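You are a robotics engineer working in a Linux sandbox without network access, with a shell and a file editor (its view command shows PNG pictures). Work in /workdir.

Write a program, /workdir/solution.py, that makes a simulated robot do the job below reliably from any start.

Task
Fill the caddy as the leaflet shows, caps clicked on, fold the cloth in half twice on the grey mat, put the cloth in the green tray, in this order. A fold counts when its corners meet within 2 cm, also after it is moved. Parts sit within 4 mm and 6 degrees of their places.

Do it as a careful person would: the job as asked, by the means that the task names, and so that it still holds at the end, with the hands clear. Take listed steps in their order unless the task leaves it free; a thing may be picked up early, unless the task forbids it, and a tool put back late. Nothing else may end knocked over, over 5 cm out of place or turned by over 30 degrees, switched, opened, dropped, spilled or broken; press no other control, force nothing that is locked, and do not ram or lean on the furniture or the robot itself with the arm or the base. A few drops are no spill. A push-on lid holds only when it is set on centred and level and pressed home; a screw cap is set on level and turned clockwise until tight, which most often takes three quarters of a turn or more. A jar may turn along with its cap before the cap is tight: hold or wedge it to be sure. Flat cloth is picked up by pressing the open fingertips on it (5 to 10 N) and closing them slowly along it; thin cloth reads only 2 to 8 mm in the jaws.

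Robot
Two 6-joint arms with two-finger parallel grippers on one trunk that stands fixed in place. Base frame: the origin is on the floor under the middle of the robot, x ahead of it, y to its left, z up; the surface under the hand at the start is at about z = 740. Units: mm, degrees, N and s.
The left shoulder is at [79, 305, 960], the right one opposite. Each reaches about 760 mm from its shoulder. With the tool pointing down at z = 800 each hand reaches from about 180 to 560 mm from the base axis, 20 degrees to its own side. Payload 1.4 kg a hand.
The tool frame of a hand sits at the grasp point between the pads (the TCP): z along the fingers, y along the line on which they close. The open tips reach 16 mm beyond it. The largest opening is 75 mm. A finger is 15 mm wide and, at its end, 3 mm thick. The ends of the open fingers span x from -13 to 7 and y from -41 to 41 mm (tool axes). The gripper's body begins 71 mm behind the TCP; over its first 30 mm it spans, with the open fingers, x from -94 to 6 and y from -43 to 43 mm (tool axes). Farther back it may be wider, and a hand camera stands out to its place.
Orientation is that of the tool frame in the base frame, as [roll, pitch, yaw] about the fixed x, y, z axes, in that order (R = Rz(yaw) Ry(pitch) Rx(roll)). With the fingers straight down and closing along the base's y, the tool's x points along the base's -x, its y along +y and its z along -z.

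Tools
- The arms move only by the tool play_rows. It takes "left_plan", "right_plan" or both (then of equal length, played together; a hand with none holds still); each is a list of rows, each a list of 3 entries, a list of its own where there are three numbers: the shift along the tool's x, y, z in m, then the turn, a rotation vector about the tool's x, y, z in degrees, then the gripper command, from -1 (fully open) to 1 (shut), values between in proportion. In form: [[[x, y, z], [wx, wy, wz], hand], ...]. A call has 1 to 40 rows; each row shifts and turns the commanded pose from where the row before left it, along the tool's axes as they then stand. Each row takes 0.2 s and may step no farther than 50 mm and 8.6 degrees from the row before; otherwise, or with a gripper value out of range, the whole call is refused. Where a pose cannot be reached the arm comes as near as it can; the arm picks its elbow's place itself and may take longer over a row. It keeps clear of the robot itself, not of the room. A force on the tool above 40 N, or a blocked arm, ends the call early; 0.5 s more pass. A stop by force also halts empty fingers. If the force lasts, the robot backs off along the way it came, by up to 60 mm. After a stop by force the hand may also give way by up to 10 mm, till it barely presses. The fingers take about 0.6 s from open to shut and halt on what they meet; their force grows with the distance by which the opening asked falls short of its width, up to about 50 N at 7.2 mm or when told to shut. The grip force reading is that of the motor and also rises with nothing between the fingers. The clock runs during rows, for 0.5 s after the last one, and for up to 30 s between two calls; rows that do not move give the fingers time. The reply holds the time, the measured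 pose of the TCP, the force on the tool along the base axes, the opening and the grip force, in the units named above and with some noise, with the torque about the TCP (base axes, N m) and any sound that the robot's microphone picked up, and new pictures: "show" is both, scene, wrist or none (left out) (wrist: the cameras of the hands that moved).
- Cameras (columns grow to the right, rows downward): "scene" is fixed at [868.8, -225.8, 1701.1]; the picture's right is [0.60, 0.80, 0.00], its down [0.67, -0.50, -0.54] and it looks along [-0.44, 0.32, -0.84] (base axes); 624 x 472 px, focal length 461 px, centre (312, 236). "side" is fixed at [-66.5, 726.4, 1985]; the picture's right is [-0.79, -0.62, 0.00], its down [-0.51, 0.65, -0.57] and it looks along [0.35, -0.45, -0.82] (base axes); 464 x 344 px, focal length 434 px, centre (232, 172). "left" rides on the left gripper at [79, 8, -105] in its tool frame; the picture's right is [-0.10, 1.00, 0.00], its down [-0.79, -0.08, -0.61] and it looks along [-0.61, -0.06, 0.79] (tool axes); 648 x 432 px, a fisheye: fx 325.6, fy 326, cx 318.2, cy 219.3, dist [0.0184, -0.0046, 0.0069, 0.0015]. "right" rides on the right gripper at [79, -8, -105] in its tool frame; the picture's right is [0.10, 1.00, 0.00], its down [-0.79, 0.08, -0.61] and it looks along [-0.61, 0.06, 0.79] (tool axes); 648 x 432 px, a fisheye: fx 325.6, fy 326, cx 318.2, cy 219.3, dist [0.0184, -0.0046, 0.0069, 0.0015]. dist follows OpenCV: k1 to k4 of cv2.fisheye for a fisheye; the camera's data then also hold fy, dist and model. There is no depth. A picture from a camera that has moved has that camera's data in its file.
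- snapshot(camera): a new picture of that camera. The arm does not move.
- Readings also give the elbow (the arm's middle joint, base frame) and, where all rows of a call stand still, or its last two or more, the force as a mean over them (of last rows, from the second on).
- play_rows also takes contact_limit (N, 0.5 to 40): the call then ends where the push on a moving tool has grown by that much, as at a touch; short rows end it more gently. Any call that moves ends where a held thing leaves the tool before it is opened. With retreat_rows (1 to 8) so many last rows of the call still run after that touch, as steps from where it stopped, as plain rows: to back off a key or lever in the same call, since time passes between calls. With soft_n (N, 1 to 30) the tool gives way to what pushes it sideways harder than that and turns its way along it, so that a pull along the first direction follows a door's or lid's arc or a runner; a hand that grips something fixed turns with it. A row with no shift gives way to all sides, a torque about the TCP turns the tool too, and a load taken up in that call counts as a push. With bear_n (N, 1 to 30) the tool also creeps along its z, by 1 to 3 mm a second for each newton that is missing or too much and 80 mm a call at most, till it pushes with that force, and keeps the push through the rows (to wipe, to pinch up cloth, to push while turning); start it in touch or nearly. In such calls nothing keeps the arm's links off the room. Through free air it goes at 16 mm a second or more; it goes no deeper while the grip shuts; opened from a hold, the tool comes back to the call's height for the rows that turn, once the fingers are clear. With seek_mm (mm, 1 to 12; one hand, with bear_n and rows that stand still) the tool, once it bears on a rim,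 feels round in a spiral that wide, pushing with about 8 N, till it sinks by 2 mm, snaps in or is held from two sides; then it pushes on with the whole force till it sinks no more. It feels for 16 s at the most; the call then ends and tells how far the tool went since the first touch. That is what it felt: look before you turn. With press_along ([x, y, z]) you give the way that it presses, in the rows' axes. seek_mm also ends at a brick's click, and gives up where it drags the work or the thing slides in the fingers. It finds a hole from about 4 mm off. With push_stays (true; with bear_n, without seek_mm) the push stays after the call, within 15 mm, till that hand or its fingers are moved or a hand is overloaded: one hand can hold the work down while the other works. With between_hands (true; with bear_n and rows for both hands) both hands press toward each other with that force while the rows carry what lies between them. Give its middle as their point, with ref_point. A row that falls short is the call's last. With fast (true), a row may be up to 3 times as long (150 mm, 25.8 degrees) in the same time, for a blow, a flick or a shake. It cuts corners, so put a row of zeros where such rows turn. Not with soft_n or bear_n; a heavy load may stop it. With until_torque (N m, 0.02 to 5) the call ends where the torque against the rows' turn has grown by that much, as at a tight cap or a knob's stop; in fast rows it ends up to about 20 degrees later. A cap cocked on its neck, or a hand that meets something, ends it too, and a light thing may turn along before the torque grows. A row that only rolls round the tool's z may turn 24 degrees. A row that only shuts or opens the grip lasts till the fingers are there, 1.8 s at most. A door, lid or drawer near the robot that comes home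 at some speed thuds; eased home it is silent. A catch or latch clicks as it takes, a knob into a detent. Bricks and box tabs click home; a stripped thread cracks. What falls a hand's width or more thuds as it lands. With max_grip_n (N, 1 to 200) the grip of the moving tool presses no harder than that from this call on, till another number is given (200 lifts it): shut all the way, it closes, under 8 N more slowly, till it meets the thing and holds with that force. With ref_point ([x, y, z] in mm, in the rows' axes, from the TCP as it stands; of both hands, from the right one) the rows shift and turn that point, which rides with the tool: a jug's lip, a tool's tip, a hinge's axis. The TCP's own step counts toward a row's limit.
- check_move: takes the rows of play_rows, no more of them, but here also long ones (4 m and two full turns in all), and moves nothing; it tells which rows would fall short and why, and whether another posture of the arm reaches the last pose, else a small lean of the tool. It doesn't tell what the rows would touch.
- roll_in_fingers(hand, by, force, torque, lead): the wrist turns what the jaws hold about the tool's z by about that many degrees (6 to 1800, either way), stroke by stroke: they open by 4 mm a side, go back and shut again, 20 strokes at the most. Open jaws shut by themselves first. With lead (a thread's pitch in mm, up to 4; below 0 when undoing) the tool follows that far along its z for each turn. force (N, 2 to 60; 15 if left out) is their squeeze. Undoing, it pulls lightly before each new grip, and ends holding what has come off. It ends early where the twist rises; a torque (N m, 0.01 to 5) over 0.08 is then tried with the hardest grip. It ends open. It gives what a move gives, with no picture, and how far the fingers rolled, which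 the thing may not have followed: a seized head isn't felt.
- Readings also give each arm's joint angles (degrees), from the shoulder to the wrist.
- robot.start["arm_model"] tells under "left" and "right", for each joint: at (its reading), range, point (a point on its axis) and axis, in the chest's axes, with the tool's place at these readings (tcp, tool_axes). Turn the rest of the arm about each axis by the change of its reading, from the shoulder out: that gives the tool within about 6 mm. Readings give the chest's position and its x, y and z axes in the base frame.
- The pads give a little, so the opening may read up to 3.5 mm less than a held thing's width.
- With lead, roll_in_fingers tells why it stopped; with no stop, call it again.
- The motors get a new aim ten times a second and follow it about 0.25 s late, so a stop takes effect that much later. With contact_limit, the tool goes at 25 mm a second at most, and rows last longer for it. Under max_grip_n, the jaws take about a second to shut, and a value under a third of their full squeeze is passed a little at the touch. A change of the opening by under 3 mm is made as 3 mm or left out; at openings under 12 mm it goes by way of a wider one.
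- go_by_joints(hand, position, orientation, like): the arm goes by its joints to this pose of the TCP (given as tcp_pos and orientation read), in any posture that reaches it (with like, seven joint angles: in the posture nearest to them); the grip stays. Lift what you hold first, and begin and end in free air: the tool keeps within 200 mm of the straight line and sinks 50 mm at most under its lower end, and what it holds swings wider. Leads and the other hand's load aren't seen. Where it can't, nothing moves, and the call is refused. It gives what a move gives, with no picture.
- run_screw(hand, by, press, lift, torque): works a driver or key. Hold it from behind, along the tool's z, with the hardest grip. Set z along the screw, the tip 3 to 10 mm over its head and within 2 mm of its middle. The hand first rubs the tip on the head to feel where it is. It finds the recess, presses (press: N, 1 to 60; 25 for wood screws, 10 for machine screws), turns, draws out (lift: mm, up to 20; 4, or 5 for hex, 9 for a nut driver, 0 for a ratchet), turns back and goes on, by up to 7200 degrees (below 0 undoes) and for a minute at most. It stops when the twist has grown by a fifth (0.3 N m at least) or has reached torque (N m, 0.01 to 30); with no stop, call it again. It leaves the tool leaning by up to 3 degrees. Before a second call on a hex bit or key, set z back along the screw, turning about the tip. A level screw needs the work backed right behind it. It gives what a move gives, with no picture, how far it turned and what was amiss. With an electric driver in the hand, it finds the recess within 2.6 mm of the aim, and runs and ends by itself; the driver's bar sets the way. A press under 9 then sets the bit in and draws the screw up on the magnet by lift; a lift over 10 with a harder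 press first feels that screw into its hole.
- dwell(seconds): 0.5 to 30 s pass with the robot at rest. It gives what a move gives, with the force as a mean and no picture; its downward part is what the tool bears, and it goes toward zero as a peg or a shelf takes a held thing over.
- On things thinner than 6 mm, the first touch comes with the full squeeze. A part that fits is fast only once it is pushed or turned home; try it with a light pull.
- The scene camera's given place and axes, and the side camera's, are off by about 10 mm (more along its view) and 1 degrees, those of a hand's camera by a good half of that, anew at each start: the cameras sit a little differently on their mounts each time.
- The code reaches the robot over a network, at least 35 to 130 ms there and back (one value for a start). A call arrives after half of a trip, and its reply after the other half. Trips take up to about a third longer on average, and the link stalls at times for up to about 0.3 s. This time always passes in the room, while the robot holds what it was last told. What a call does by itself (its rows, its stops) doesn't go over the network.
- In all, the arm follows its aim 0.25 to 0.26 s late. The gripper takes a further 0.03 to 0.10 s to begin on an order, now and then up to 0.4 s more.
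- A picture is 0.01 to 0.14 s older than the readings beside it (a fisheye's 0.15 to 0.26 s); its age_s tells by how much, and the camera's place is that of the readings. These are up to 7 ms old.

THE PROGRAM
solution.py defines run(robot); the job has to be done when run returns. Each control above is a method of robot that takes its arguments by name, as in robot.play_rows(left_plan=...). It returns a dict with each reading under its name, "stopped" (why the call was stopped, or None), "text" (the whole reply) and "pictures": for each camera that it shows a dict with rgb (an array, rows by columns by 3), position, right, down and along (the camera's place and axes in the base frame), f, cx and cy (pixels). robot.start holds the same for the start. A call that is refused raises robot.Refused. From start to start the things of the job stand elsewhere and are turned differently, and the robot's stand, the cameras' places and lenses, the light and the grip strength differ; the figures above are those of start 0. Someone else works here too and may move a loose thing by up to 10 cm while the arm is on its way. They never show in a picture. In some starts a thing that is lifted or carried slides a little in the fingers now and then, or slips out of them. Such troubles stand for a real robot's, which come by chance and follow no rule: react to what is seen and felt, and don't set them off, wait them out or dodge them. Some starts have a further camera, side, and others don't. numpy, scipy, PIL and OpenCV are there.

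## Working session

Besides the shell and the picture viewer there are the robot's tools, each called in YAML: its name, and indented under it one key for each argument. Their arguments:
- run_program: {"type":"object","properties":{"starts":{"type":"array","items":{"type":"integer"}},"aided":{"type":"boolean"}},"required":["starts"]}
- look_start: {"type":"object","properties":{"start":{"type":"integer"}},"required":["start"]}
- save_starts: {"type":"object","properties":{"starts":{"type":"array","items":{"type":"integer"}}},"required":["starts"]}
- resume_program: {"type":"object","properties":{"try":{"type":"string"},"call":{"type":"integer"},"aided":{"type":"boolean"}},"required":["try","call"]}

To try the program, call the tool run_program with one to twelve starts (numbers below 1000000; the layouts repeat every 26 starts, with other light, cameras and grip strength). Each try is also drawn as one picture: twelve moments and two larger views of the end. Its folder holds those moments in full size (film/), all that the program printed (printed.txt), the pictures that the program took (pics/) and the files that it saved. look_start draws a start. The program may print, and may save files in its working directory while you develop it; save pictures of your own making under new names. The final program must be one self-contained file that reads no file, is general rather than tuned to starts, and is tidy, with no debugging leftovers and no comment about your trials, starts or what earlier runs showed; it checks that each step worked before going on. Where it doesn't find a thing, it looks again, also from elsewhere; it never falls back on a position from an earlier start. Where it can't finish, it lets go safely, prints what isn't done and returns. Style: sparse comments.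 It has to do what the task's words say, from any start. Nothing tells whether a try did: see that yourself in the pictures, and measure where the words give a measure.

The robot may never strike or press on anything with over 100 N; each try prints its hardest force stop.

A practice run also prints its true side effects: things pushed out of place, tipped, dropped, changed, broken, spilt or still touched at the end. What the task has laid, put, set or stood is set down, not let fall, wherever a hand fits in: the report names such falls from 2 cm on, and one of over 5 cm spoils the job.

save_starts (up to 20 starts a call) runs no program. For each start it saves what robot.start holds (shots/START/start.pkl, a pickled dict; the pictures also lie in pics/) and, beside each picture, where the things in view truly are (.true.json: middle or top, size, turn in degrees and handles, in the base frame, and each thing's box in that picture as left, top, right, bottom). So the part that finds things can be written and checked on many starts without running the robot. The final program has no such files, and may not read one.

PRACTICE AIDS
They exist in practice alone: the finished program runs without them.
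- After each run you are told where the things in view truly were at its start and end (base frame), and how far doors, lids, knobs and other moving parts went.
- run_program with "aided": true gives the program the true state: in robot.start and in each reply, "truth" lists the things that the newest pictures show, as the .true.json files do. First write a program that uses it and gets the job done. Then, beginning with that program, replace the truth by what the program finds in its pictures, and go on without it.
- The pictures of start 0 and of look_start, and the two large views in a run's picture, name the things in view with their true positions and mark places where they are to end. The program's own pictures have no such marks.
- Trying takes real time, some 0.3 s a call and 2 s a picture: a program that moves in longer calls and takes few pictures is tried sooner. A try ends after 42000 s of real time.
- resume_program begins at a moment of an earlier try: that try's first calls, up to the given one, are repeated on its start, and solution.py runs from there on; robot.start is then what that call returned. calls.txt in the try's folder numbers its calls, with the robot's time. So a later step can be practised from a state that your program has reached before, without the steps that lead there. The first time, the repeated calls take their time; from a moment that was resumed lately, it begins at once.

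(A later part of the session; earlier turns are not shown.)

View /workdir/tmp/a.png

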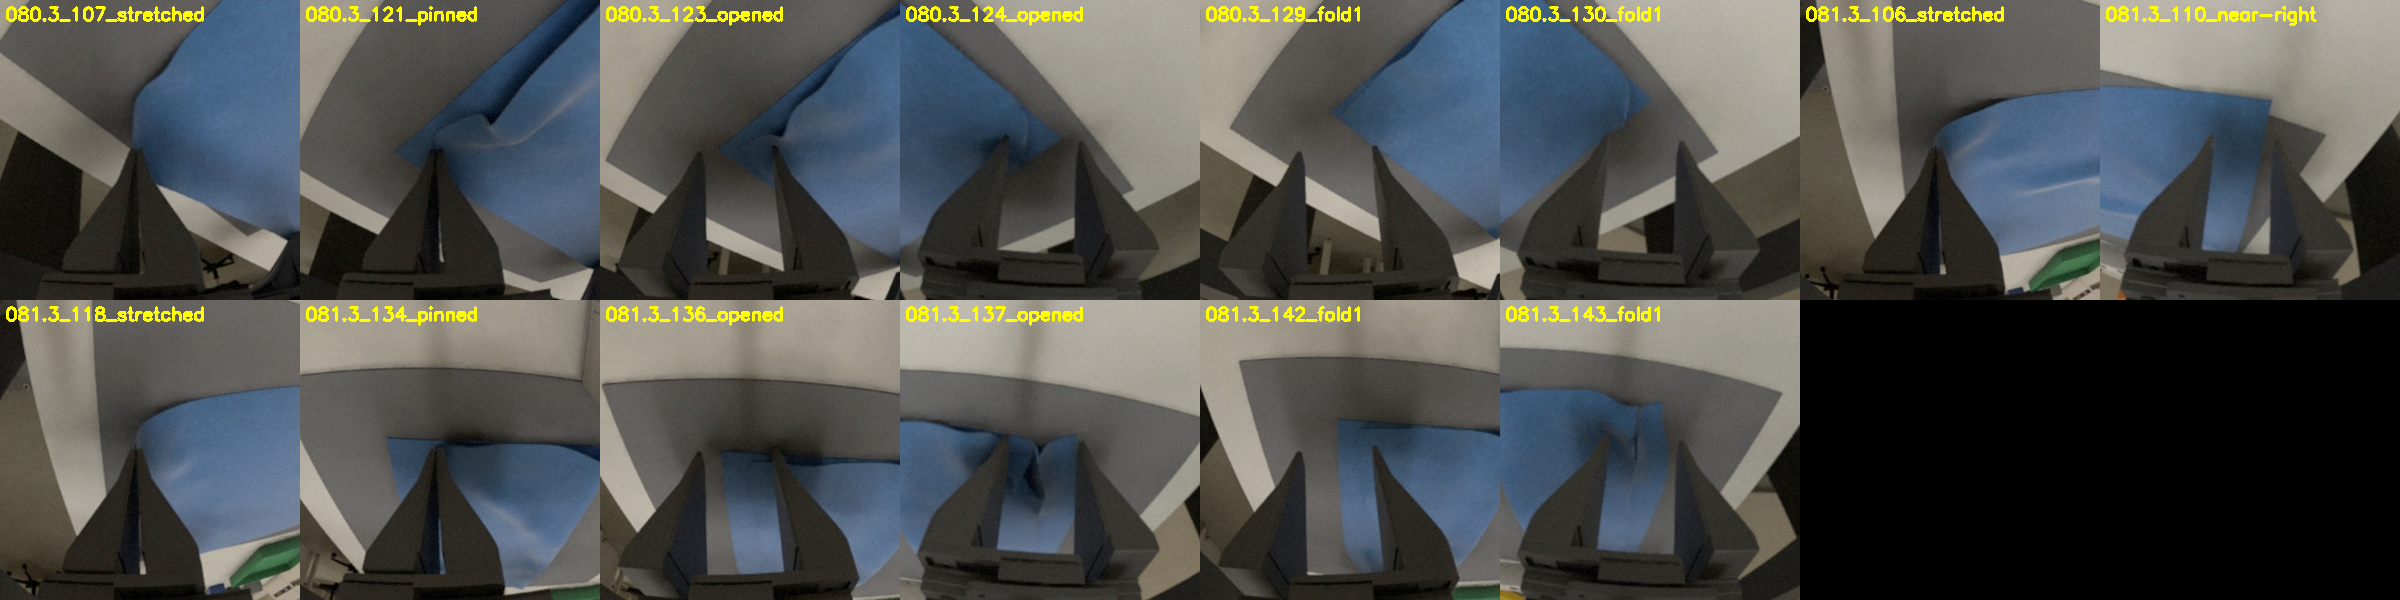

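```bash
cd /workdir
nproc; grep -n "def fold_once" -A62 dev/old_m_cloth.txt | cut -c1-200; grep -n "^def aim" -A8 src/*.py; grep -n "^TRAY" -A3 src/*.py | cut -c1-250
```

```text
2
54:    def fold_once(self):
55-        """Both hands take the near corners, draw the cloth to the near part of the mat and lay them on the far ones."""
56-        quad = self.quad(self.mat.p, MAT + 2)
57-        self.tell('flat', quad)  # dev
58-        pleats = self.take_corners(quad)
59-        span = norm(self.tip(self.left) - self.tip(self.right)) - K('ease', 2)
60-        ahead, left = self.mat.R[:, 0], self.mat.R[:, 1]
61-        far = self.on_mat(np.clip(440 - self.mat.p[0], -22, 0), np.clip(-.2 * self.mat.p[1] - 20, -25, 25))
62-        spots = lambda middle, back, up: {arm: middle + HAND[arm.side] * left * span / 2 - (back + pleats[arm]) * ahead + up * UP for arm in self.arms}
63-        poses = lambda *vias: {arm: [self.posture(arm, spots(*via)[arm], ahead, -HAND[arm.side], pitch=8)[0] for via in vias] for arm in self.arms}
64-        self.carry(poses((far, 175, 185)))
65-        self.tell('dragged')  # dev
66-        corners = {arm: far + HAND[arm.side] * left * SIDE / 2 for arm in self.arms}
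67-        for back, up, radius in ((135, 130, 70), (65, 62, 0), (K('short', 0), 8, 25)):
68-            for arm in self.arms * (radius > 0):
69-                view = self.look(arm)
70-                seen = cloth_corner([view], corners[arm], ahead, HAND[arm.side] * left, MAT + 1, radius)
71-                self.tell('far ' + arm.side, seen, view)  # dev
72-                corners[arm] = corners[arm] if seen is None else seen
73-            left = unit(corners[self.left] - corners[self.right])
74-            ahead, middle = np.cross(left, UP), sum(corners.values()) / 2 + K('stagger', STAGGER) * left
75-            self.carry(poses((middle, back, up)))
76-        for arm in self.arms:
77-            self.settle(arm, spots(middle, back, up)[arm], TIP, 1.5, 2)
78-        self.tell('laid')  # dev
79-        self.carry(poses((middle, back - 18, up)), 6, 36)
80-        self.tell('opened')  # dev
81-        self.carry(poses((middle, back - K('comb1', 50), up + 1), (middle, back - K('comb1', 50), 55)), 10)
82-        self.far = corners[self.right], corners[self.left]
83-        self.tell('fold1')  # dev
84-
85-    def fold_again(self):
86-        """The right hand peels the right end over: first toward the crease, which flips the end, then out to the far left corners."""
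87-        arm, (corner, target) = self.right, self.far
88-        left = unit(target - corner)
89-        ahead = np.cross(left, UP)
90-        self.park(arm)
91-        anchor = self.posture(self.left, target - 18 * (left + ahead) + 3 * UP, left, -1, range(-30, 31, 3), -10, width=0, also=[40 * UP])[0]
92-        self.hover(self.left, anchor, 0)
93-        if K('anchor', 1):
94-            self.touch(self.left, anchor, -4 * UP)
95-        self.tell('anchored')  # dev
96-        place = lambda: self.astride(arm, corner - 14 * ahead, left, -1, DEEP, 2)
97-        self.hover(arm, place(), DEEP + 10)
98-        view = self.look(arm)
99-        seen = cloth_corner([view], corner, ahead, -left, MAT + 2)
100-        self.tell('end', seen, view)  # dev
101-        corner = corner if seen is None else corner + left * ((seen - corner) @ left)
102-        self.scoop(arm, place(), left)
103-        view = self.look(arm)
104-        self.tell('scooped %.2f' % blueness(view, corner + np.array([a * left - b * ahead + UP for a in (3, 8, 13) for b in (4, 12, 20, 28)])), None, view)  # dev
105-        self.relax(self.left)
106-        self.glide(self.left, anchor.shifted(40 * UP))
107-        self.park(self.left)
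108-        self.tell('freed')  # dev
109-        end = target - (14 - K('dx', 5)) * ahead - ((arm.grasp - corner) @ left - K('dy', 6)) * left
110-        vias = [self.posture(arm, end + du * left + dv * ahead + up * UP, rot(2, yaw) @ left, -1, width=10)[0]
111-                for du, dv, up, yaw in PEEL + [(20, 0, 14, 0), (60, 0, K('comb', 17), 0), (60, 0, 60, 0)]]
112-        self.carry({arm: vias[:6]}, K('step', 12))
113-        self.settle(arm, (vias[5] * Pose(TIP)).p, TIP, 1.5, 2)
114-        self.tell('laid')  # dev
115-        self.carry({arm: vias[6:7]}, 6, 40)
116-        self.carry({arm: vias[7:]}, 10)
src/a_kin.py:58:def aim(azimuth, pitch=0., lean=0.):
src/a_kin.py-59-    """Tool axes: fingers down, swung forward by pitch and sideways by lean, facing azimuth."""
src/a_kin.py-60-    return rot(2, azimuth) @ rot(0, lean) @ rot(1, -pitch) @ np.diag([-1., 1., -1.])
src/a_kin.py-61-
src/a_kin.py-62-
src/a_kin.py-63-def chain(side, q):
src/a_kin.py-64-    """Origins and axes of the six links, and the tool's pose."""
src/a_kin.py-65-    q = np.asarray(q, float)
src/a_kin.py-66-    R1 = rot(2, q[..., 0])
src/f_things.py:80:TRAY = Shape(brick(101, 101, 30), [box(97, 102, -102, 102, 0, 30).at(flat(0, 0, 0, yaw)) for yaw in (0, 90, 180, 270)], np.array([[0, 0, 15., 15.]]))
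src/f_things.py-81-
src/f_things.py-82-
src/f_things.py-83-class Thing:
```

```bash
cd /workdir && cat > src/m_cloth.py <<'E'
SIDE = 308.
HAND = {'left': 1, 'right': -1}
PEEL = [(-225, 22, 28, 45), (-165, 75, 50, 40), (-120, 92, 52, 5), (-62, 64, 46, -35), (-20, 20, 28, -45)]
DRAPE = [(230, 230), (205, 175), (155, 130), (100, 88), (45, 45), (0, 14)]


class Folder(Pincher):
    """Folds the cloth and puts it into the tray."""

    def quad(self, centre, z, arms=None):
        """The corners of the cloth as it lies: near left, near right, far right, far left."""
        views, grid = [], Map(centre[0] - 350, centre[0] + 350, centre[1] - 350, centre[1] + 350, 2)
        for _ in range(6):
            with suppress(Stuck):
                views.append(self.gaze(centre, 270., arms=arms, unlike=views))
                outline, cut = cloth_outline(views, grid, z)
                if not cut.any():
                    corners = corners_of(outline)
                    return np.array([level(corner) for corner in np.roll(corners, -np.argmax(corners @ [-1, 1]), 0)])
                centre = level(outline[cut].mean(0))
        raise Stuck('the cloth was not found')

    def holding(self, arm, spot, way, lean=0.):
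        """The pose that brings the held cloth to a spot."""
        return self.posture(arm, spot, way, arm.facing, range(-60, 61, 3), lean, width=10)[0]

    def pick(self, arm, corner, edges, way, depth, layers, inset=0 * UP):
        """Looks at a corner, whose edges face two ways, and scoops it up; returns its place and whether it is held."""
        out = K('out%d' % layers, 6)
        place = lambda: self.astride(arm, corner + inset, way, arm.facing, depth, layers, K('pitch%d' % layers, 0), out)
        self.hover(arm, place(), depth + out)
        view = self.look(arm)
        seen = cloth_corner([view], corner, *edges, self.ground(corner) + layers)
        self.tell('end ' + arm.side, seen, view)  # dev
        corner = corner if seen is None else seen
        held = self.scoop(arm, place(), way, K('force%d' % layers, 8), K('gap%d' % layers, 0))
        self.tell('scooped', None, self.look(arm))  # dev
        return corner, held

    def unroll(self, hinges, depth, layers):
        """Sets the held pleats down, each at a spot and facing a way, lets them spring open and combs them outward."""
        low, wide, lean = K('low%d' % layers, 6 + 2 * layers), K('wide%d' % layers, 36), K('lean%d' % layers, 0)
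        poses = lambda *vias: {arm: [self.holding(arm, spot + on * way + up * UP, way, -lean) for on, up in vias] for arm, (spot, way) in hinges.items()}
        self.carry(poses((0, low)), free=False)
        for arm, (spot, way) in hinges.items():
            self.settle(arm, spot + low * UP, TIP, 1.5, 2)
        self.tell('laid')  # dev
        self.carry(poses((wide / 2, low)), 6, wide)
        for arm in hinges: self.tell('opened', None, self.look(arm))  # dev
        self.carry(poses((depth + wide / 2, K('comb%d' % layers, low)), (depth + wide / 2, 60)), 10)
        for arm in hinges: self.tell('combed', None, self.look(arm))  # dev

    def take_corners(self, quad):
        """Each hand takes a near corner and they pull the edge between them taut; returns how deep each grips."""
        left, skew = unit(quad[0] - quad[1]), K('skew', 45)
        ahead, corners, depths = np.cross(left, UP), dict(zip(self.arms, quad)), {}
        for attempt in range(5):
            for arm in [arm for arm in self.arms if arm not in depths]:
                hand, depth = HAND[arm.side], K('h', 28) + 3 * attempt
                arm.facing = K('face', 1) * hand
                corners[arm], held = self.pick(arm, corners[arm], (-ahead, hand * left), rot(2, -hand * skew) @ ahead, depth, 1, -K('inset', 0) * hand * left)
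                if held:
                    depths[arm] = depth
                else:
                    self.rise(arm)
            if len(depths) == 2:
                down = {arm: arm.tool() for arm in self.arms}
                span = SIDE - sum(depths.values()) * np.sin(np.radians(skew)) - 2 * K('inset', 0)
                spare = max(span + K('pull', 22) - (self.left.grasp - self.right.grasp) @ left, 0)
                with suppress(Slipped):
                    self.carry({arm: [down[arm].shifted(30 * UP + HAND[arm.side] * left * shift) for shift in (0, spare / 2)] for arm in self.arms}, free=False)
                log('   span %.0f: %.0f +%.0f -> %.0f' % (span, (self.left.grasp - self.right.grasp) @ left, spare, (self.tip(self.left) - self.tip(self.right)) @ left))  # dev
                self.tell('stretched')  # dev
                depths = {arm: depth for arm, depth in depths.items() if arm.opening > HELD}
                if len(depths) == 2:
                    return depths
                self.carry({arm: [down[arm].shifted((3 if arm in depths else 30) * UP)] for arm in self.arms})
        raise Stuck('a corner of the cloth could not be picked up')

    def fold_once(self):
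        """Both hands take the near corners, draw the cloth to the near part of the mat and lay them on the far ones."""
        depths, skew = self.take_corners(self.quad(self.mat.p, MAT + 2)), K('skew', 45)
        span = norm(self.tip(self.left) - self.tip(self.right)) + K('taut', 0)
        ahead, left = self.mat.R[:, 0], self.mat.R[:, 1]
        middle = self.on_mat(np.clip(440 - self.mat.p[0], -22, 0), np.clip(-.2 * self.mat.p[1], -22, 22))
        spot = lambda arm, back, up: middle + HAND[arm.side] * left * span / 2 - (back + depths[arm] * np.cos(np.radians(skew))) * ahead + up * UP
        way = lambda arm, turned: rot(2, HAND[arm.side] * skew * turned) @ ahead
        corners = {arm: middle + HAND[arm.side] * left * SIDE / 2 for arm in self.arms}
        for back, up, turned, radius in ((180, 185, -.5, 0), (135, 130, 0, 70), (65, 62, .7, 0), (20, 22, 1, 25)):
            for arm in self.arms * (radius > 0):
                view = self.look(arm)
                seen = cloth_corner([view], corners[arm], ahead, HAND[arm.side] * left, MAT + 1, radius)
                self.tell('far ' + arm.side, seen, view)  # dev
                corners[arm] = corners[arm] if seen is None else seen
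            left = unit(corners[self.left] - corners[self.right])
            ahead, middle = np.cross(left, UP), sum(corners.values()) / 2
            self.carry({arm: [self.holding(arm, spot(arm, back, up), way(arm, turned))] for arm in self.arms}, free=False)
        self.unroll({arm: (spot(arm, K('short', 0), 0), way(arm, 1)) for arm in self.arms}, max(depths.values()), 1)
        self.ends = corners

    def folder(self):
        """The arm for the second fold, which reaches both ends."""
        return self.left if self.mat.p[1] > 0 else self.right

    def fold_again(self):
        """One hand peels its end over: first toward the crease, which flips the end, then out to the other corners."""
        arm, helper = self.folder(), self.other(self.folder())
        corner, target, hand = self.ends[arm], self.ends[helper], HAND[arm.side]
        across = unit(target - corner)
        ahead, arm.facing, depth = hand * np.cross(UP, across), hand, K('deep', 42)
        self.park(arm)
        anchor = self.posture(helper, target - 18 * (ahead + across) + 3 * UP, across, hand, range(-30, 31, 3), -10, width=0, also=[40 * UP])[0]
        self.hover(helper, anchor, 0)
        if K('anchor', 1):
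            self.touch(helper, anchor, -4 * UP)
        corner, held = self.pick(arm, corner, (ahead, -across), unit(across - ahead), depth, 2)
        self.relax(helper)
        self.glide(helper, anchor.shifted(40 * UP))
        self.park(helper)
        self.tell('freed')  # dev
        onward = unit(across + ahead)
        hinge = target - (depth - K('on', 0)) * onward
        self.carry({arm: [self.holding(arm, hinge + on * across - back * ahead + up * UP, rot(2, -hand * yaw) @ across) for on, back, up, yaw in K('peel', PEEL)]}, K('step', 12))
        self.unroll({arm: (hinge, onward)}, depth, 2)
        self.stack = target, (ahead, across)

    def draping(self, arm, way, depth):
        """The hand's side to grip with, its poses on the way into the tray, and where the pleat ends: the least slanted choice."""
        options = []
        for arm.facing, yaw, reach in product((-1, 1), (45, 135, 225, 315), (1, .85, .7)):
            with suppress(Stuck):
                out = rot(2, yaw) @ self.tray.pose.R[:, 0]
                hinge = level(self.tray.pose.p + (K('corner', 105) - depth) * out, TABLE + 4)
                poses = [self.astride(arm, self.stack[0], way, arm.facing, depth, 4)] + [self.holding(arm, hinge - reach * back * out + up * UP, out) for back, up in K('drape', DRAPE)]
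                slants = np.array([1 + pose.R[2, 2] for pose in poses])
                options.append((slants.mean() + slants[0] + 2 * slants[-1] + 1 - reach + abs(arm.joints(poses[0])[5] - arm.joints(poses[1])[5]) / 600, arm.facing, poses[1:], hinge, out))
        if not options:
            raise Stuck('the tray is out of reach')
        return min(options, key=lambda option: option[0])[1:]

    def stow(self):
        """The right hand lifts the pack by its four corners and trails it, the other way up, into the tray."""
        arm, (corner, edges), depth = self.right, self.stack, K('deepest', 45)
        way = -unit(sum(edges))
        self.find(self.tray)
        self.park(self.left)
        arm.facing, poses, hinge, out = self.draping(arm, way, depth)
        log('   drape', arm.facing, 'out %.0f' % bearing(out), 'tilts', np.degrees(np.arccos([-p.R[2, 2] for p in poses])).round())  # dev
        corner, held = self.pick(arm, corner, edges, way, depth, 4)
        lift = lambda *vias: self.carry({arm: [self.holding(arm, corner + (depth + on) * way + up * UP, way) for on, up in vias]})
        lift((8, 45))
        self.tell('lifted', None, self.look(arm))  # dev
        lift((45, 125), (110, 200), (130, 240))
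        self.carry({arm: poses[:1]})
        self.tell('hanging'); self.shot('hanging')  # dev
        self.carry({arm: poses[1:]}, 12)
        self.unroll({arm: (hinge, out)}, depth, 4)
E
python3 - <<'E'
from ed import *
block('src/l_pinch.py','    def unscoop(', None, '')
s=open('src/l_pinch.py').read().rstrip()+'\n'; open('src/l_pinch.py','w').write(s)
E
cat > dev/cgo.py <<'E'
def run(robot):
    robot = Rec(robot); t0 = time.time(); S = os.getcwd().split('start')[-1].split('_')[0]; f = '/workdir/tmp/cal/%s.pkl' % S
    try:
        pick_variant()
        if robot.start['clock'] > 1: b = restore(Folder, robot); b.__dict__.setdefault('snaps', 0)
        elif os.path.exists(f):
            b = Folder.__new__(Folder); b.__dict__.update(undump(f, robot)); b.__dict__.setdefault('snaps', 0)
            for a in b.arms: a.lead[:] = 0; a.grip = -1.; a.read(robot.start); a.order = a.q.copy()
            b.park(b.right); b.park(b.left)
        else: b = Folder(robot); b.calibrate(); dump(b.__dict__, f)
        if not b.things: b.furnish()
        b.fixtures[0] = box(-2000, 2000, -2000, 2000, 0, TABLE + 22); stage = getattr(b, 'stage', 0)
        for k, name in enumerate(K('steps', ['fold_once', 'fold_again', 'stow'])):
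            if k < stage: continue
            getattr(b, name)(); b.park(b.left); b.park(b.right); b.shot(name); b.tell(name.upper()); b.stage = k + 1; checkpoint(b, name.replace('_', '-'))
    except Exception: print(traceback.format_exc()[-300:]); log(traceback.format_exc())
    print('calls', robot.n, 'real %.0f' % (time.time() - t0))
E
mkdir -p tmp/cal; for s in 0 3 23; do cp runs/079_start$s/ck_76_cal* tmp/cal/$s.pkl; done; cp runs/076_start4/ck_76_cal* tmp/cal/4.pkl; ls runs/*/ck_7*cal* | head -20; cat mock.py | head -40; python3 t31.py | cut -c1-170
```

```text
runs/011_start1/ck_77_cal_151.3.pkl
runs/011_start18/ck_77_cal_151.7.pkl
runs/011_start3/ck_77_cal_149.5.pkl
runs/011_start6/ck_77_cal_152.3.pkl
runs/048_start0/ck_76_cal_143.8.pkl
runs/048_start2/ck_76_cal_148.8.pkl
runs/048_start4/ck_76_cal_151.1.pkl
runs/048_start5/ck_76_cal_137.2.pkl
runs/049_start0/ck_76_cal_145.4.pkl
runs/049_start2/ck_76_cal_153.4.pkl
runs/049_start4/ck_76_cal_152.7.pkl
runs/049_start5/ck_76_cal_139.0.pkl
runs/057_start1/ck_76_cal_143.1.pkl
runs/057_start12/ck_76_cal_147.4.pkl
runs/057_start20/ck_76_cal_147.7.pkl
runs/057_start3/ck_76_cal_144.7.pkl
runs/058_start14/ck_76_cal_153.7.pkl
runs/058_start18/ck_76_cal_140.9.pkl
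runs/058_start3/ck_76_cal_144.4.pkl
runs/058_start5/ck_76_cal_138.4.pkl
# mock.py RUN CALL : smoke-tests solution.py on a kinematic stand-in (pictures are stale)
import sys,os,pickle,json,shutil,importlib.util,numpy as np,camlib
from off import load,start_of,inverse,slack,pose_of,turn,Rotation,SHOULDER
run,call=sys.argv[1],int(sys.argv[2]);s=int(run.split('start')[1])
st0=camlib.start(s);last=[r for n,name,kw,r in load(f'runs/{run}/log.pkl') if n<=call and 'left_tcp_pos' in r][-1];T=list(camlib.truth(s).values())
class Mock:
    class Refused(Exception):pass
    def __init__(m): m.s=dict(last);m.s['pictures']=st0['pictures'];m.start=dict(m.s);m.n=0
    def snapshot(m,camera): return dict(pictures=st0['pictures'],truth=T,text='')
    def check_move(m,**k): return dict(text='every row is in reach',stopped=None)
    def play_rows(m,left_plan=None,right_plan=None,**k):
        for side,plan in(('left',left_plan),('right',right_plan)):
            if plan is None: continue
            assert 1<=len(plan)<=40;p,R=pose_of(m.s,side)
            for d,w,g in plan:
                assert np.linalg.norm(d)<=.05 and np.linalg.norm(w)<=8.6 and abs(g)<=1,(d,w,g)
                p=p+R@d*1000;R=R@turn(w)
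            q=inverse(side,p,R);z=-1 if side=='left' else 1
            m.s.update({side+'_tcp_pos':p.tolist(),side+'_orientation':Rotation.from_matrix(R).as_euler('xyz',degrees=True).tolist(),side+'_grip_width':max(2,(1-g)*37.5),side+'_joint angles':[z*q[0],q[1],0,q[2],q[3],90-z*q[4],z*q[5]]})
        m.s['clock']+=1;return dict(m.s,stopped=None,text='',truth=T)
v=open('tmp/variant').read();os.makedirs('tmp/mock',exist_ok=True);os.chdir('tmp/mock')
import runpy;runpy.run_path('/workdir/solution.py')['run'](Mock());open('/workdir/tmp/variant','w').write(v);print(open('out.txt').read()[-int(sys.argv[3]) if len(sys.argv)>3 else -300:])
 0 mat 484   45 cloth -38 -10 yaw   8 tray 589 -276 (105 -321) yaw  -2 caddy nearest  116 170  lay dist R 569 L 507
 1 mat 584 -255 cloth  30  -0 yaw  12 tray 654 -588 ( 70 -333) yaw   6 caddy nearest   21 273  lay dist R 502 L 794
 2 mat 484   -5 cloth -12 -32 yaw   7 tray 602 -321 (118 -316) yaw -13 caddy nearest  130 195  lay dist R 533 L 540
 3 mat 484   -5 cloth -10 -26 yaw  12 tray 680 -327 (196 -322) yaw   0 caddy nearest   -8 190  lay dist R 533 L 540
 4 mat 484   45 cloth  28   8 yaw   8 tray 662 -274 (178 -319) yaw   2 caddy nearest  138 202  lay dist R 569 L 507
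 5 mat 434 -105 cloth -18  12 yaw   8 tray 625 -400 (191 -295) yaw   5 caddy nearest  132 171  lay dist R 430 L 584
 6 mat 434   -5 cloth -24   9 yaw   8 tray 505 -336 ( 71 -331) yaw  -5 caddy nearest  158 230  lay dist R 498 L 506
 7 mat 484  -55 cloth  16 -22 yaw   7 tray 533 -362 ( 49 -307) yaw   7 caddy nearest  163 203  lay dist R 501 L 576
 8 mat 484   45 cloth  25   2 yaw  -1 tray 582 -289 ( 98 -334) yaw   1 caddy nearest  -20 228  lay dist R 569 L 507
 9 mat 484   -5 cloth -25 -11 yaw   2 tray 659 -333 (175 -328) yaw  -9 caddy nearest  105 224  lay dist R 533 L 540
10 mat 484   -5 cloth  34   2 yaw   9 tray 676 -319 (192 -314) yaw  14 caddy nearest    6 207  lay dist R 533 L 540
11 mat 484   -5 cloth -26   5 yaw   1 tray 663 -322 (179 -317) yaw  -7 caddy nearest    5 215  lay dist R 533 L 540
12 mat 534   95 cloth   0  -2 yaw   8 tray 695 -223 (161 -318) yaw -17 caddy nearest  121 208  lay dist R 639 L 518
13 mat 484   45 cloth -13 -34 yaw   7 tray 588 -255 (104 -300) yaw  -1 caddy nearest    5 215  lay dist R 569 L 507
14 mat 484  -55 cloth  36 -25 yaw   3 tray 715 -398 (231 -343) yaw  -2 caddy nearest   -6 259  lay dist R 501 L 576
15 mat 484  -55 cloth -34 -34 yaw   6 tray 641 -386 (157 -331) yaw   1 caddy nearest   70 169  lay dist R 501 L 576
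16 mat 434 -105 cloth  30  -5 yaw  13 tray 643 -401 (209 -296) yaw  13 caddy nearest  -23 224  lay dist R 430 L 584
17 mat 484  -55 cloth  38 -15 yaw  14 tray 549 -382 ( 65 -327) yaw   4 caddy nearest  101 197  lay dist R 501 L 576
18 mat 584   -5 cloth   0  -2 yaw   8 tray 759 -339 (175 -334) yaw  -6 caddy nearest   19 208  lay dist R 610 L 616
19 mat 484   -5 cloth  24 -22 yaw  15 tray 647 -322 (163 -317) yaw   8 caddy nearest   43 267  lay dist R 533 L 540
20 mat 434  -55 cloth -37 -12 yaw  13 tray 592 -380 (158 -325) yaw -12 caddy nearest    2 216  lay dist R 463 L 544
21 mat 484  -55 cloth  40 -27 yaw   7 tray 708 -372 (224 -317) yaw   4 caddy nearest   83 221  lay dist R 501 L 576
22 mat 534 -105 cloth  48  18 yaw   9 tray 609 -443 ( 75 -338) yaw  -1 caddy nearest    5 215  lay dist R 513 L 647
23 mat 484 -105 cloth -44 -17 yaw   8 tray 595 -416 (111 -311) yaw  -8 caddy nearest  104 198  lay dist R 471 L 614
24 mat 434 -105 cloth  47 -26 yaw   6 tray 644 -424 (210 -319) yaw -15 caddy nearest   88 217  lay dist R 430 L 584
25 mat 484  -55 cloth   2  29 yaw   9 tray 612 -365 (128 -310) yaw   4 caddy nearest   92 199  lay dist R 501 L 576
```

```bash
cd /workdir && for s in 1 12 20; do cp runs/057_start$s/ck_76_cal* tmp/cal/$s.pkl; done; for s in 14 18 5; do cp runs/058_start$s/ck_76_cal* tmp/cal/$s.pkl; done; cp runs/049_start2/ck_76_cal* tmp/cal/2.pkl; ls tmp/cal; ./var.sh 082 "[dict(),dict(skew=0,inset=12,face=-1,pitch1=8)]" dbg cdbg cgo; tail -5 src/l_pinch.py; python3 -c "import ast;ast.parse(open('solution.py').read())"; cat > t34.py <<'E'
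# offline reach test of the cloth stages over layouts (perfect perception, no contact)
import sys, re, numpy as np, off, camlib
src = open('solution.py').read(); G = {'__name__': 'x'}; exec(src, G); globals().update({k: v for k, v in G.items() if k[0] != '_'})
import os; os.makedirs('tmp/mock', exist_ok=True); os.chdir('tmp/mock')
if len(sys.argv) > 1: G['_K'].update(eval(sys.argv[1]))
class Fake(Folder):
    worst = 0; tight = 99
    def play(s, orders, grips=None, **o):
        for a, O in orders.items():
            if not np.isfinite(O).all(): raise Stuck('nan')
            s.worst = max(s.worst, np.degrees(np.arccos(-a.tool(np.array(O)).R[:, 2, 2])).max() if a.tool(O[-1]).p[2] < 800 else 0)
            a.order = np.array(O[-1]); a.q = a.order - STICTION * a.lead
            if grips is not None: a.grip = grips[-1]; a.opening = max(2, (1 - a.grip) * 37.5)
        s.tight = min(s.tight, gap(s.left.solids(), s.right.balls(s.right.q, s.right.opening)))
    def look(s, a): return None
    def tell(s, *a): pass
    def shot(s, *a): pass
    def fingers(s, *a): pass
    def find(s, t): pass
    def quad(s, *a): return s.Q
G['cloth_corner'] = lambda *a: None; G['log'] = lambda *a: print('   ', *a, end='') if 'drape' in a[0] else None
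for S in range(26):
    b = Fake.__new__(Fake); b.__dict__.update(undump('/workdir/tmp/cal/3.pkl')); T = camlib.truth(S)
    for a in b.arms: a.q = PARK[a.side].copy(); a.order = a.q.copy()
    b.mat = flat(*T['grey mat']['top'][:2], MAT); b.tray = Thing('tray', TRAY, 'green'); b.tray.pose = flat(*T['tray']['top'][:2], TABLE, T['tray']['yaw'])
    b.caddy = Thing('caddy', CADDY); b.caddy.pose = flat(*T['marker caddy']['centre'][:2], TABLE, T['marker caddy']['yaw']); b.things = [b.tray, b.caddy]
    b.fixtures = [box(-2000, 2000, -2000, 2000, 0, TABLE + 22)]; C = np.array(T['cloth']['own_corners'], float); C[:, 2] = MAT; b.Q = np.roll(C, -np.argmax(C[:, 1] - C[:, 0]), 0)
    print(S, end=' ')
    for name in ('fold_once', 'fold_again', 'stow'):
        b.worst, b.tight = 0, 99
        try: getattr(b, name)(); print(name[-4:], 'tilt %.0f gap %.0f' % (b.worst, b.tight), end=' | '); b.park(b.left); b.park(b.right)
        except Stuck as e:
            import traceback; print(name, 'STUCK', e, [f.lineno and f.name for f in traceback.extract_tb(e.__traceback__)][-4:], end=''); break
    print()
E
time python3 t34.py 2>&1 | cut -c1-200
```

```text
0.pkl
1.pkl
12.pkl
14.pkl
18.pkl
2.pkl
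20.pkl
23.pkl
3.pkl
4.pkl
5.pkl
        self.fingers(arm, way)  # dev
        arm.grasp = self.tip(arm)
        with suppress(Slipped):
            self.relax(arm)
        return arm.opening > HELD
0 fold_once STUCK the cloth is out of reach ['<module>', 'fold_once', 'holding', 'posture']
1 fold_once STUCK the cloth is out of reach ['pick', '<lambda>', 'astride', 'posture']
2 fold_once STUCK the cloth is out of reach ['<module>', 'fold_once', 'holding', 'posture']
3 fold_once STUCK the cloth is out of reach ['<module>', 'fold_once', 'holding', 'posture']
4 fold_once STUCK the cloth is out of reach ['<module>', 'fold_once', 'holding', 'posture']
5 fold_once STUCK the cloth is out of reach ['<module>', 'fold_once', 'holding', 'posture']
6 fold_once STUCK the cloth is out of reach ['<module>', 'fold_once', 'holding', 'posture']
7 fold_once STUCK the cloth is out of reach ['<module>', 'fold_once', 'holding', 'posture']
8 fold_once STUCK the cloth is out of reach ['<module>', 'fold_once', 'holding', 'posture']
9 fold_once STUCK the cloth is out of reach ['<module>', 'fold_once', 'holding', 'posture']
10 fold_once STUCK the cloth is out of reach ['<module>', 'fold_once', 'holding', 'posture']
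11 fold_once STUCK the cloth is out of reach ['<module>', 'fold_once', 'holding', 'posture']
12 fold_once STUCK the cloth is out of reach ['<module>', 'fold_once', 'holding', 'posture']
13 fold_once STUCK the cloth is out of reach ['<module>', 'fold_once', 'holding', 'posture']
14 fold_once STUCK the cloth is out of reach ['<module>', 'fold_once', 'holding', 'posture']
15 fold_once STUCK the cloth is out of reach ['<module>', 'fold_once', 'holding', 'posture']
16 fold_once STUCK the cloth is out of reach ['<module>', 'fold_once', 'holding', 'posture']
17 fold_once STUCK the cloth is out of reach ['<module>', 'fold_once', 'holding', 'posture']
18 fold_once STUCK the cloth is out of reach ['<module>', 'fold_once', 'holding', 'posture']
19 fold_once STUCK the cloth is out of reach ['<module>', 'fold_once', 'holding', 'posture']
20 fold_once STUCK the cloth is out of reach ['<module>', 'fold_once', 'holding', 'posture']
21 fold_once STUCK the cloth is out of reach ['<module>', 'fold_once', 'holding', 'posture']
22 fold_once STUCK the cloth is out of reach ['<module>', 'fold_once', 'holding', 'posture']
23 fold_once STUCK the cloth is out of reach ['<module>', 'fold_once', 'holding', 'posture']
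24 fold_once STUCK the cloth is out of reach ['<module>', 'fold_once', 'holding', 'posture']
25 fold_once STUCK the cloth is out of reach ['<module>', 'fold_once', 'holding', 'posture']
real	0m15.198s
user	0m10.319s
sys	0m0.721s
```

```bash
cd /workdir && python3 - <<'E'
from ed import *
sub('t34.py',"    def find(s, t): pass","""    def find(s, t): pass
    def posture(s, arm, spot, way, *a, **k): s.last = (arm.side, spot.round(), round(bearing(way)), a[0]); return Folder.posture(s, arm, spot, way, *a, **k)""")
sub('t34.py',"[f.lineno and f.name for f in traceback.extract_tb(e.__traceback__)][-4:], end=''","[f.name for f in traceback.extract_tb(e.__traceback__)][-3:], b.last, end=''")
sub('t34.py',"for S in range(26):","for S in eval(sys.argv[2]) if len(sys.argv) > 2 else range(26):")
E
python3 t34.py "{}" "[0,1,3]" | cut -c1-200; grep -n "LIMIT\|^def slack" -A2 src/a_kin.py | head -20
```

```text
0 fold_once STUCK the cloth is out of reach ['holding', 'posture', 'posture'] ('right', array([ 377., -109.,  804.]), -32, -1)
1 fold_once STUCK the cloth is out of reach ['astride', 'posture', 'posture'] ('left', array([ 442., -139.,  743.]), -34, 1)
3 fold_once STUCK the cloth is out of reach ['holding', 'posture', 'posture'] ('left', array([377., 148., 804.]), 32, 1)
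102:def slack(q):
103-    """Degrees left to the nearest joint limit (the stretched elbow counts as one)."""
104-    room = np.minimum(q - Q_LOW - [0, 0, 20, 0, 0, 0], Q_HIGH - q).min(-1)
```

```bash
cd /workdir && sed -i "s/arm.facing = K('face', 1) \* hand/arm.facing = -hand/" src/m_cloth.py && ./var.sh 082 "[dict(),dict(skew=0,inset=12,pitch1=8)]" dbg cdbg cgo; time python3 t34.py | cut -c1-200
```

```text
0 once tilt 27 gap 30 | gain tilt 27 gap 30 |        drape -1 out 133 tilts [53. 47. 36. 26. 13.  7.]stow STUCK the cloth is out of reach ['holding', 'posture', 'posture'] ('right', array([ 505., -186
1 fold_once STUCK the cloth is out of reach ['astride', 'posture', 'posture'] ('left', array([ 442., -139.,  743.]), -34, -1)
2 once tilt 27 gap 30 | gain tilt 27 gap 30 | stow STUCK the tray is out of reach ['<module>', 'stow', 'draping'] ('right', array([450., 138., 745.]), -135, 1)
3 once tilt 27 gap 30 | gain tilt 27 gap 30 | stow STUCK the tray is out of reach ['<module>', 'stow', 'draping'] ('right', array([450., 138., 745.]), -135, 1)
4 once tilt 27 gap 30 | gain tilt 27 gap 30 |        drape -1 out 137 tilts [72. 62. 52. 44. 29. 23.]stow STUCK the cloth is out of reach ['holding', 'posture', 'posture'] ('right', array([ 572., -190
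5 once tilt 27 gap 30 | gain tilt 27 gap 30 | stow STUCK the tray is out of reach ['<module>', 'stow', 'draping'] ('right', array([422.,  58., 745.]), -135, 1)
6 once tilt 27 gap 30 | gain tilt 27 gap 30 | stow STUCK the tray is out of reach ['<module>', 'stow', 'draping'] ('right', array([422., 138., 745.]), -135, 1)
7 once tilt 28 gap 30 | gain tilt 27 gap 30 | stow STUCK the tray is out of reach ['<module>', 'stow', 'draping'] ('right', array([450.,  98., 745.]), -135, 1)
8 once tilt 27 gap 30 | gain tilt 27 gap 30 |        drape -1 out 136 tilts [55. 43. 36. 23. 12.  4.]stow STUCK the cloth is out of reach ['holding', 'posture', 'posture'] ('right', array([ 494., -204
9 once tilt 27 gap 30 | gain tilt 27 gap 30 | stow STUCK the tray is out of reach ['<module>', 'stow', 'draping'] ('right', array([450., 138., 745.]), -135, 1)
10 once tilt 27 gap 30 | gain tilt 27 gap 30 | stow STUCK the tray is out of reach ['<module>', 'stow', 'draping'] ('right', array([450., 138., 745.]), -135, 1)
11 once tilt 27 gap 30 | gain tilt 27 gap 30 | stow STUCK the tray is out of reach ['<module>', 'stow', 'draping'] ('right', array([450., 138., 745.]), -135, 1)
12 once tilt 27 gap 30 | gain tilt 27 gap 30 |        drape -1 out 118 tilts [70. 62. 54. 49. 40. 36.]stow STUCK the cloth is out of reach ['holding', 'posture', 'posture'] ('right', array([ 637., -11
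13 once tilt 27 gap 30 | gain tilt 27 gap 30 |        drape -1 out 134 tilts [57. 49. 36. 26. 13.  7.]stow STUCK the cloth is out of reach ['holding', 'posture', 'posture'] ('right', array([ 503., -16
14 once tilt 27 gap 30 | gain tilt 27 gap 30 | stow STUCK the tray is out of reach ['<module>', 'stow', 'draping'] ('right', array([450.,  98., 745.]), -135, 1)
15 once tilt 27 gap 30 | gain tilt 27 gap 30 | stow STUCK the tray is out of reach ['<module>', 'stow', 'draping'] ('right', array([450.,  98., 745.]), -135, 1)
16 fold_once STUCK the cloth is out of reach ['astride', 'posture', 'posture'] ('right', array([ 352., -282.,  743.]), 57, 1)
17 fold_once STUCK the cloth is out of reach ['astride', 'posture', 'posture'] ('right', array([ 411., -243.,  742.]), 58, 1)
18 once tilt 27 gap 30 | gain tilt 33 gap 30 | stow STUCK the tray is out of reach ['<module>', 'stow', 'draping'] ('right', array([550., 138., 745.]), -135, 1)
19 fold_once STUCK the cloth is out of reach ['astride', 'posture', 'posture'] ('right', array([ 399., -201.,  742.]), 58, 1)
20 fold_once STUCK the cloth is out of reach ['astride', 'posture', 'posture'] ('right', array([ 284., -238.,  742.]), 57, 1)
21 fold_once STUCK the cloth is out of reach ['astride', 'posture', 'posture'] ('right', array([ 393., -239.,  742.]), 51, 1)
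22 fold_once STUCK the cloth is out of reach ['astride', 'posture', 'posture'] ('right', array([ 458., -250.,  743.]), 53, 1)
23 fold_once STUCK the cloth is out of reach ['astride', 'posture', 'posture'] ('right', array([ 311., -281.,  743.]), 52, 1)
24 fold_once STUCK the cloth is out of reach ['astride', 'posture', 'posture'] ('right', array([ 347., -286.,  742.]), 50, 1)
25 once tilt 27 gap 30 | gain tilt 27 gap 30 | stow STUCK the tray is out of reach ['<module>', 'stow', 'draping'] ('right', array([450.,  98., 745.]), -135, 1)
real	0m40.619s
user	0m30.774s
sys	0m1.430s
```

```bash
cd /workdir && python3 - <<'E'
from ed import *
f='src/m_cloth.py'
block(f,'    def folder(','    def draping(','''    def fold_again(self):
        """One hand peels the left end over: first toward the crease, which flips the end, then out to the right corners."""
        arm = self.left if self.mat.p[1] > -80 else self.right
        corner, target = self.ends[self.left], self.ends[self.right]
        across = unit(target - corner)
        ahead, arm.facing, depth = np.cross(UP, across), 1, K('deep', 42)
        self.park(self.left)
        if arm is self.left and K('anchor', 1):
            anchor = self.posture(self.right, target - 18 * (ahead + across) + 3 * UP, across, 1, range(-30, 31, 3), -10, width=0, also=[40 * UP])[0]
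            self.hover(self.right, anchor, 0)
            self.touch(self.right, anchor, -4 * UP)
        corner, held = self.pick(arm, corner, (ahead, -across), unit(across - ahead), depth, 2)
        if arm is self.left and K('anchor', 1):
            self.relax(self.right)
            self.rise(self.right)
        self.park(self.other(arm))
        self.tell('freed')  # dev
        onward = unit(across + ahead)
        hinge = target - (depth - K('on', 0)) * onward
        self.carry({arm: [self.holding(arm, hinge + on * across - back * ahead + up * UP, rot(2, -yaw) @ across) for on, back, up, yaw in K('peel', PEEL)]}, K('step', 12))
        self.unroll({arm: (hinge, onward)}, depth, 2)
        self.stack = target, (ahead, across)

''')
sub(f,"self.carry(poses((depth + wide / 2, K('comb%d' % layers, low)), (depth + wide / 2, 60)), 10)","self.carry(poses(*[(depth + wide / 2, K('comb%d' % layers, low)), (depth + wide / 2, 60)] if layers < 4 else [(30, low + 4), (55, 45), (55, 70)]), 10)")
sub(f,"K('corner', 105)","K('corner', 100)")
sub(f,"np.clip(-.2 * self.mat.p[1], -22, 22))","22 if -80 < self.mat.p[1] < 20 else -22)")
E
./var.sh 082 "[dict(),dict(skew=0,inset=12,pitch1=8)]" dbg cdbg cgo; python3 t34.py "dict(skew=0,inset=12,pitch1=8)" | cut -c1-200 | sed 's/  */ /g'
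```

```text
0 once tilt 27 gap 30 | gain tilt 27 gap 30 | drape -1 out 133 tilts [55. 46. 34. 26. 13. 7.]stow tilt 53 gap 30 | 
1 once tilt 45 gap 30 | gain tilt 24 gap 30 | drape -1 out 51 tilts [61. 51. 48. 48. 48. 50.]stow tilt 58 gap 30 | 
2 once tilt 27 gap 30 | gain tilt 27 gap 30 | drape -1 out 122 tilts [57. 46. 39. 28. 19. 12.]stow tilt 55 gap 30 | 
3 once tilt 27 gap 30 | gain tilt 30 gap 30 | drape -1 out 135 tilts [72. 63. 54. 42. 33. 28.]stow tilt 70 gap 30 | 
4 once tilt 27 gap 30 | gain tilt 27 gap 30 | drape -1 out 137 tilts [65. 59. 49. 41. 29. 23.]stow tilt 63 gap 30 | 
5 once tilt 27 gap 30 | gain tilt 23 gap 30 | drape -1 out 140 tilts [60. 55. 43. 31. 22. 13.]stow tilt 59 gap 30 | 
6 once tilt 27 gap 30 | gain tilt 27 gap 30 | drape -1 out 40 tilts [3. 0. 0. 0. 0. 4.]stow tilt 23 gap 30 | 
7 once tilt 27 gap 30 | gain tilt 27 gap 30 | drape -1 out 52 tilts [12. 6. 3. 3. 7. 12.]stow tilt 23 gap 30 | 
8 once tilt 27 gap 30 | gain tilt 27 gap 30 | drape -1 out 136 tilts [57. 46. 35. 26. 13. 4.]stow tilt 54 gap 30 | 
9 once tilt 27 gap 30 | gain tilt 27 gap 30 | drape -1 out 126 tilts [69. 62. 50. 44. 31. 23.]stow tilt 67 gap 30 | 
10 once tilt 27 gap 30 | gain tilt 27 gap 30 | drape -1 out -31 tilts [49. 46. 39. 23. 26. 35.]stow tilt 49 gap 30 | 
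11 once tilt 27 gap 30 | gain tilt 27 gap 30 | drape -1 out 128 tilts [70. 64. 53. 44. 32. 25.]stow tilt 69 gap 30 | 
12 once tilt 27 gap 30 | gain tilt 27 gap 30 | drape -1 out 118 tilts [70. 62. 55. 49. 42. 36.]stow tilt 68 gap 30 | 
13 once tilt 27 gap 30 | gain tilt 27 gap 30 | drape -1 out 134 tilts [56. 47. 36. 26. 15. 7.]stow tilt 54 gap 30 | 
14 once tilt 27 gap 30 | gain tilt 27 gap 30 | drape -1 out 43 tilts [40. 37. 38. 43. 50. 56.]stow tilt 58 gap 30 | 
15 once tilt 27 gap 30 | gain tilt 27 gap 30 | drape -1 out 46 tilts [27. 24. 24. 26. 31. 36.]stow tilt 41 gap 30 | 
16 once tilt 27 gap 30 | gain tilt 23 gap 30 | drape -1 out -32 tilts [ 9. 3. 3. 11. 22. 30.]stow tilt 36 gap 30 | 
17 once tilt 27 gap 30 | gain tilt 27 gap 30 | drape -1 out 49 tilts [15. 7. 6. 7. 12. 15.]stow tilt 23 gap 30 | 
18 once tilt 27 gap 30 | gain tilt 37 gap 30 | stow STUCK the tray is out of reach ['<module>', 'stow', 'draping'] ('right', array([ 550., -125., 745.]), 135, 1)
19 once tilt 27 gap 30 | gain tilt 27 gap 30 | drape -1 out 53 tilts [28. 24. 24. 26. 31. 36.]stow tilt 39 gap 30 | 
20 once tilt 27 gap 30 | gain tilt 27 gap 30 | drape -1 out 123 tilts [57. 51. 41. 28. 16. 9.]stow tilt 55 gap 30 | 
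21 once tilt 27 gap 30 | gain tilt 27 gap 30 | drape -1 out 49 tilts [40. 36. 37. 41. 47. 52.]stow tilt 55 gap 30 | 
22 once tilt 27 gap 30 | fold_again STUCK the cloth is out of reach ['astride', 'posture', 'posture'] ('right', array([499., 14., 744.]), -135, 1)
23 once tilt 27 gap 30 | gain tilt 26 gap 30 | drape -1 out 127 tilts [60. 53. 39. 27. 19. 9.]stow tilt 58 gap 30 | 
24 once tilt 27 gap 30 | gain tilt 23 gap 30 | drape -1 out 120 tilts [70. 62. 55. 38. 29. 23.]stow tilt 68 gap 30 | 
25 once tilt 27 gap 30 | gain tilt 27 gap 30 | drape -1 out 139 tilts [63. 54. 43. 32. 17. 8.]stow tilt 60 gap 30 | 
```

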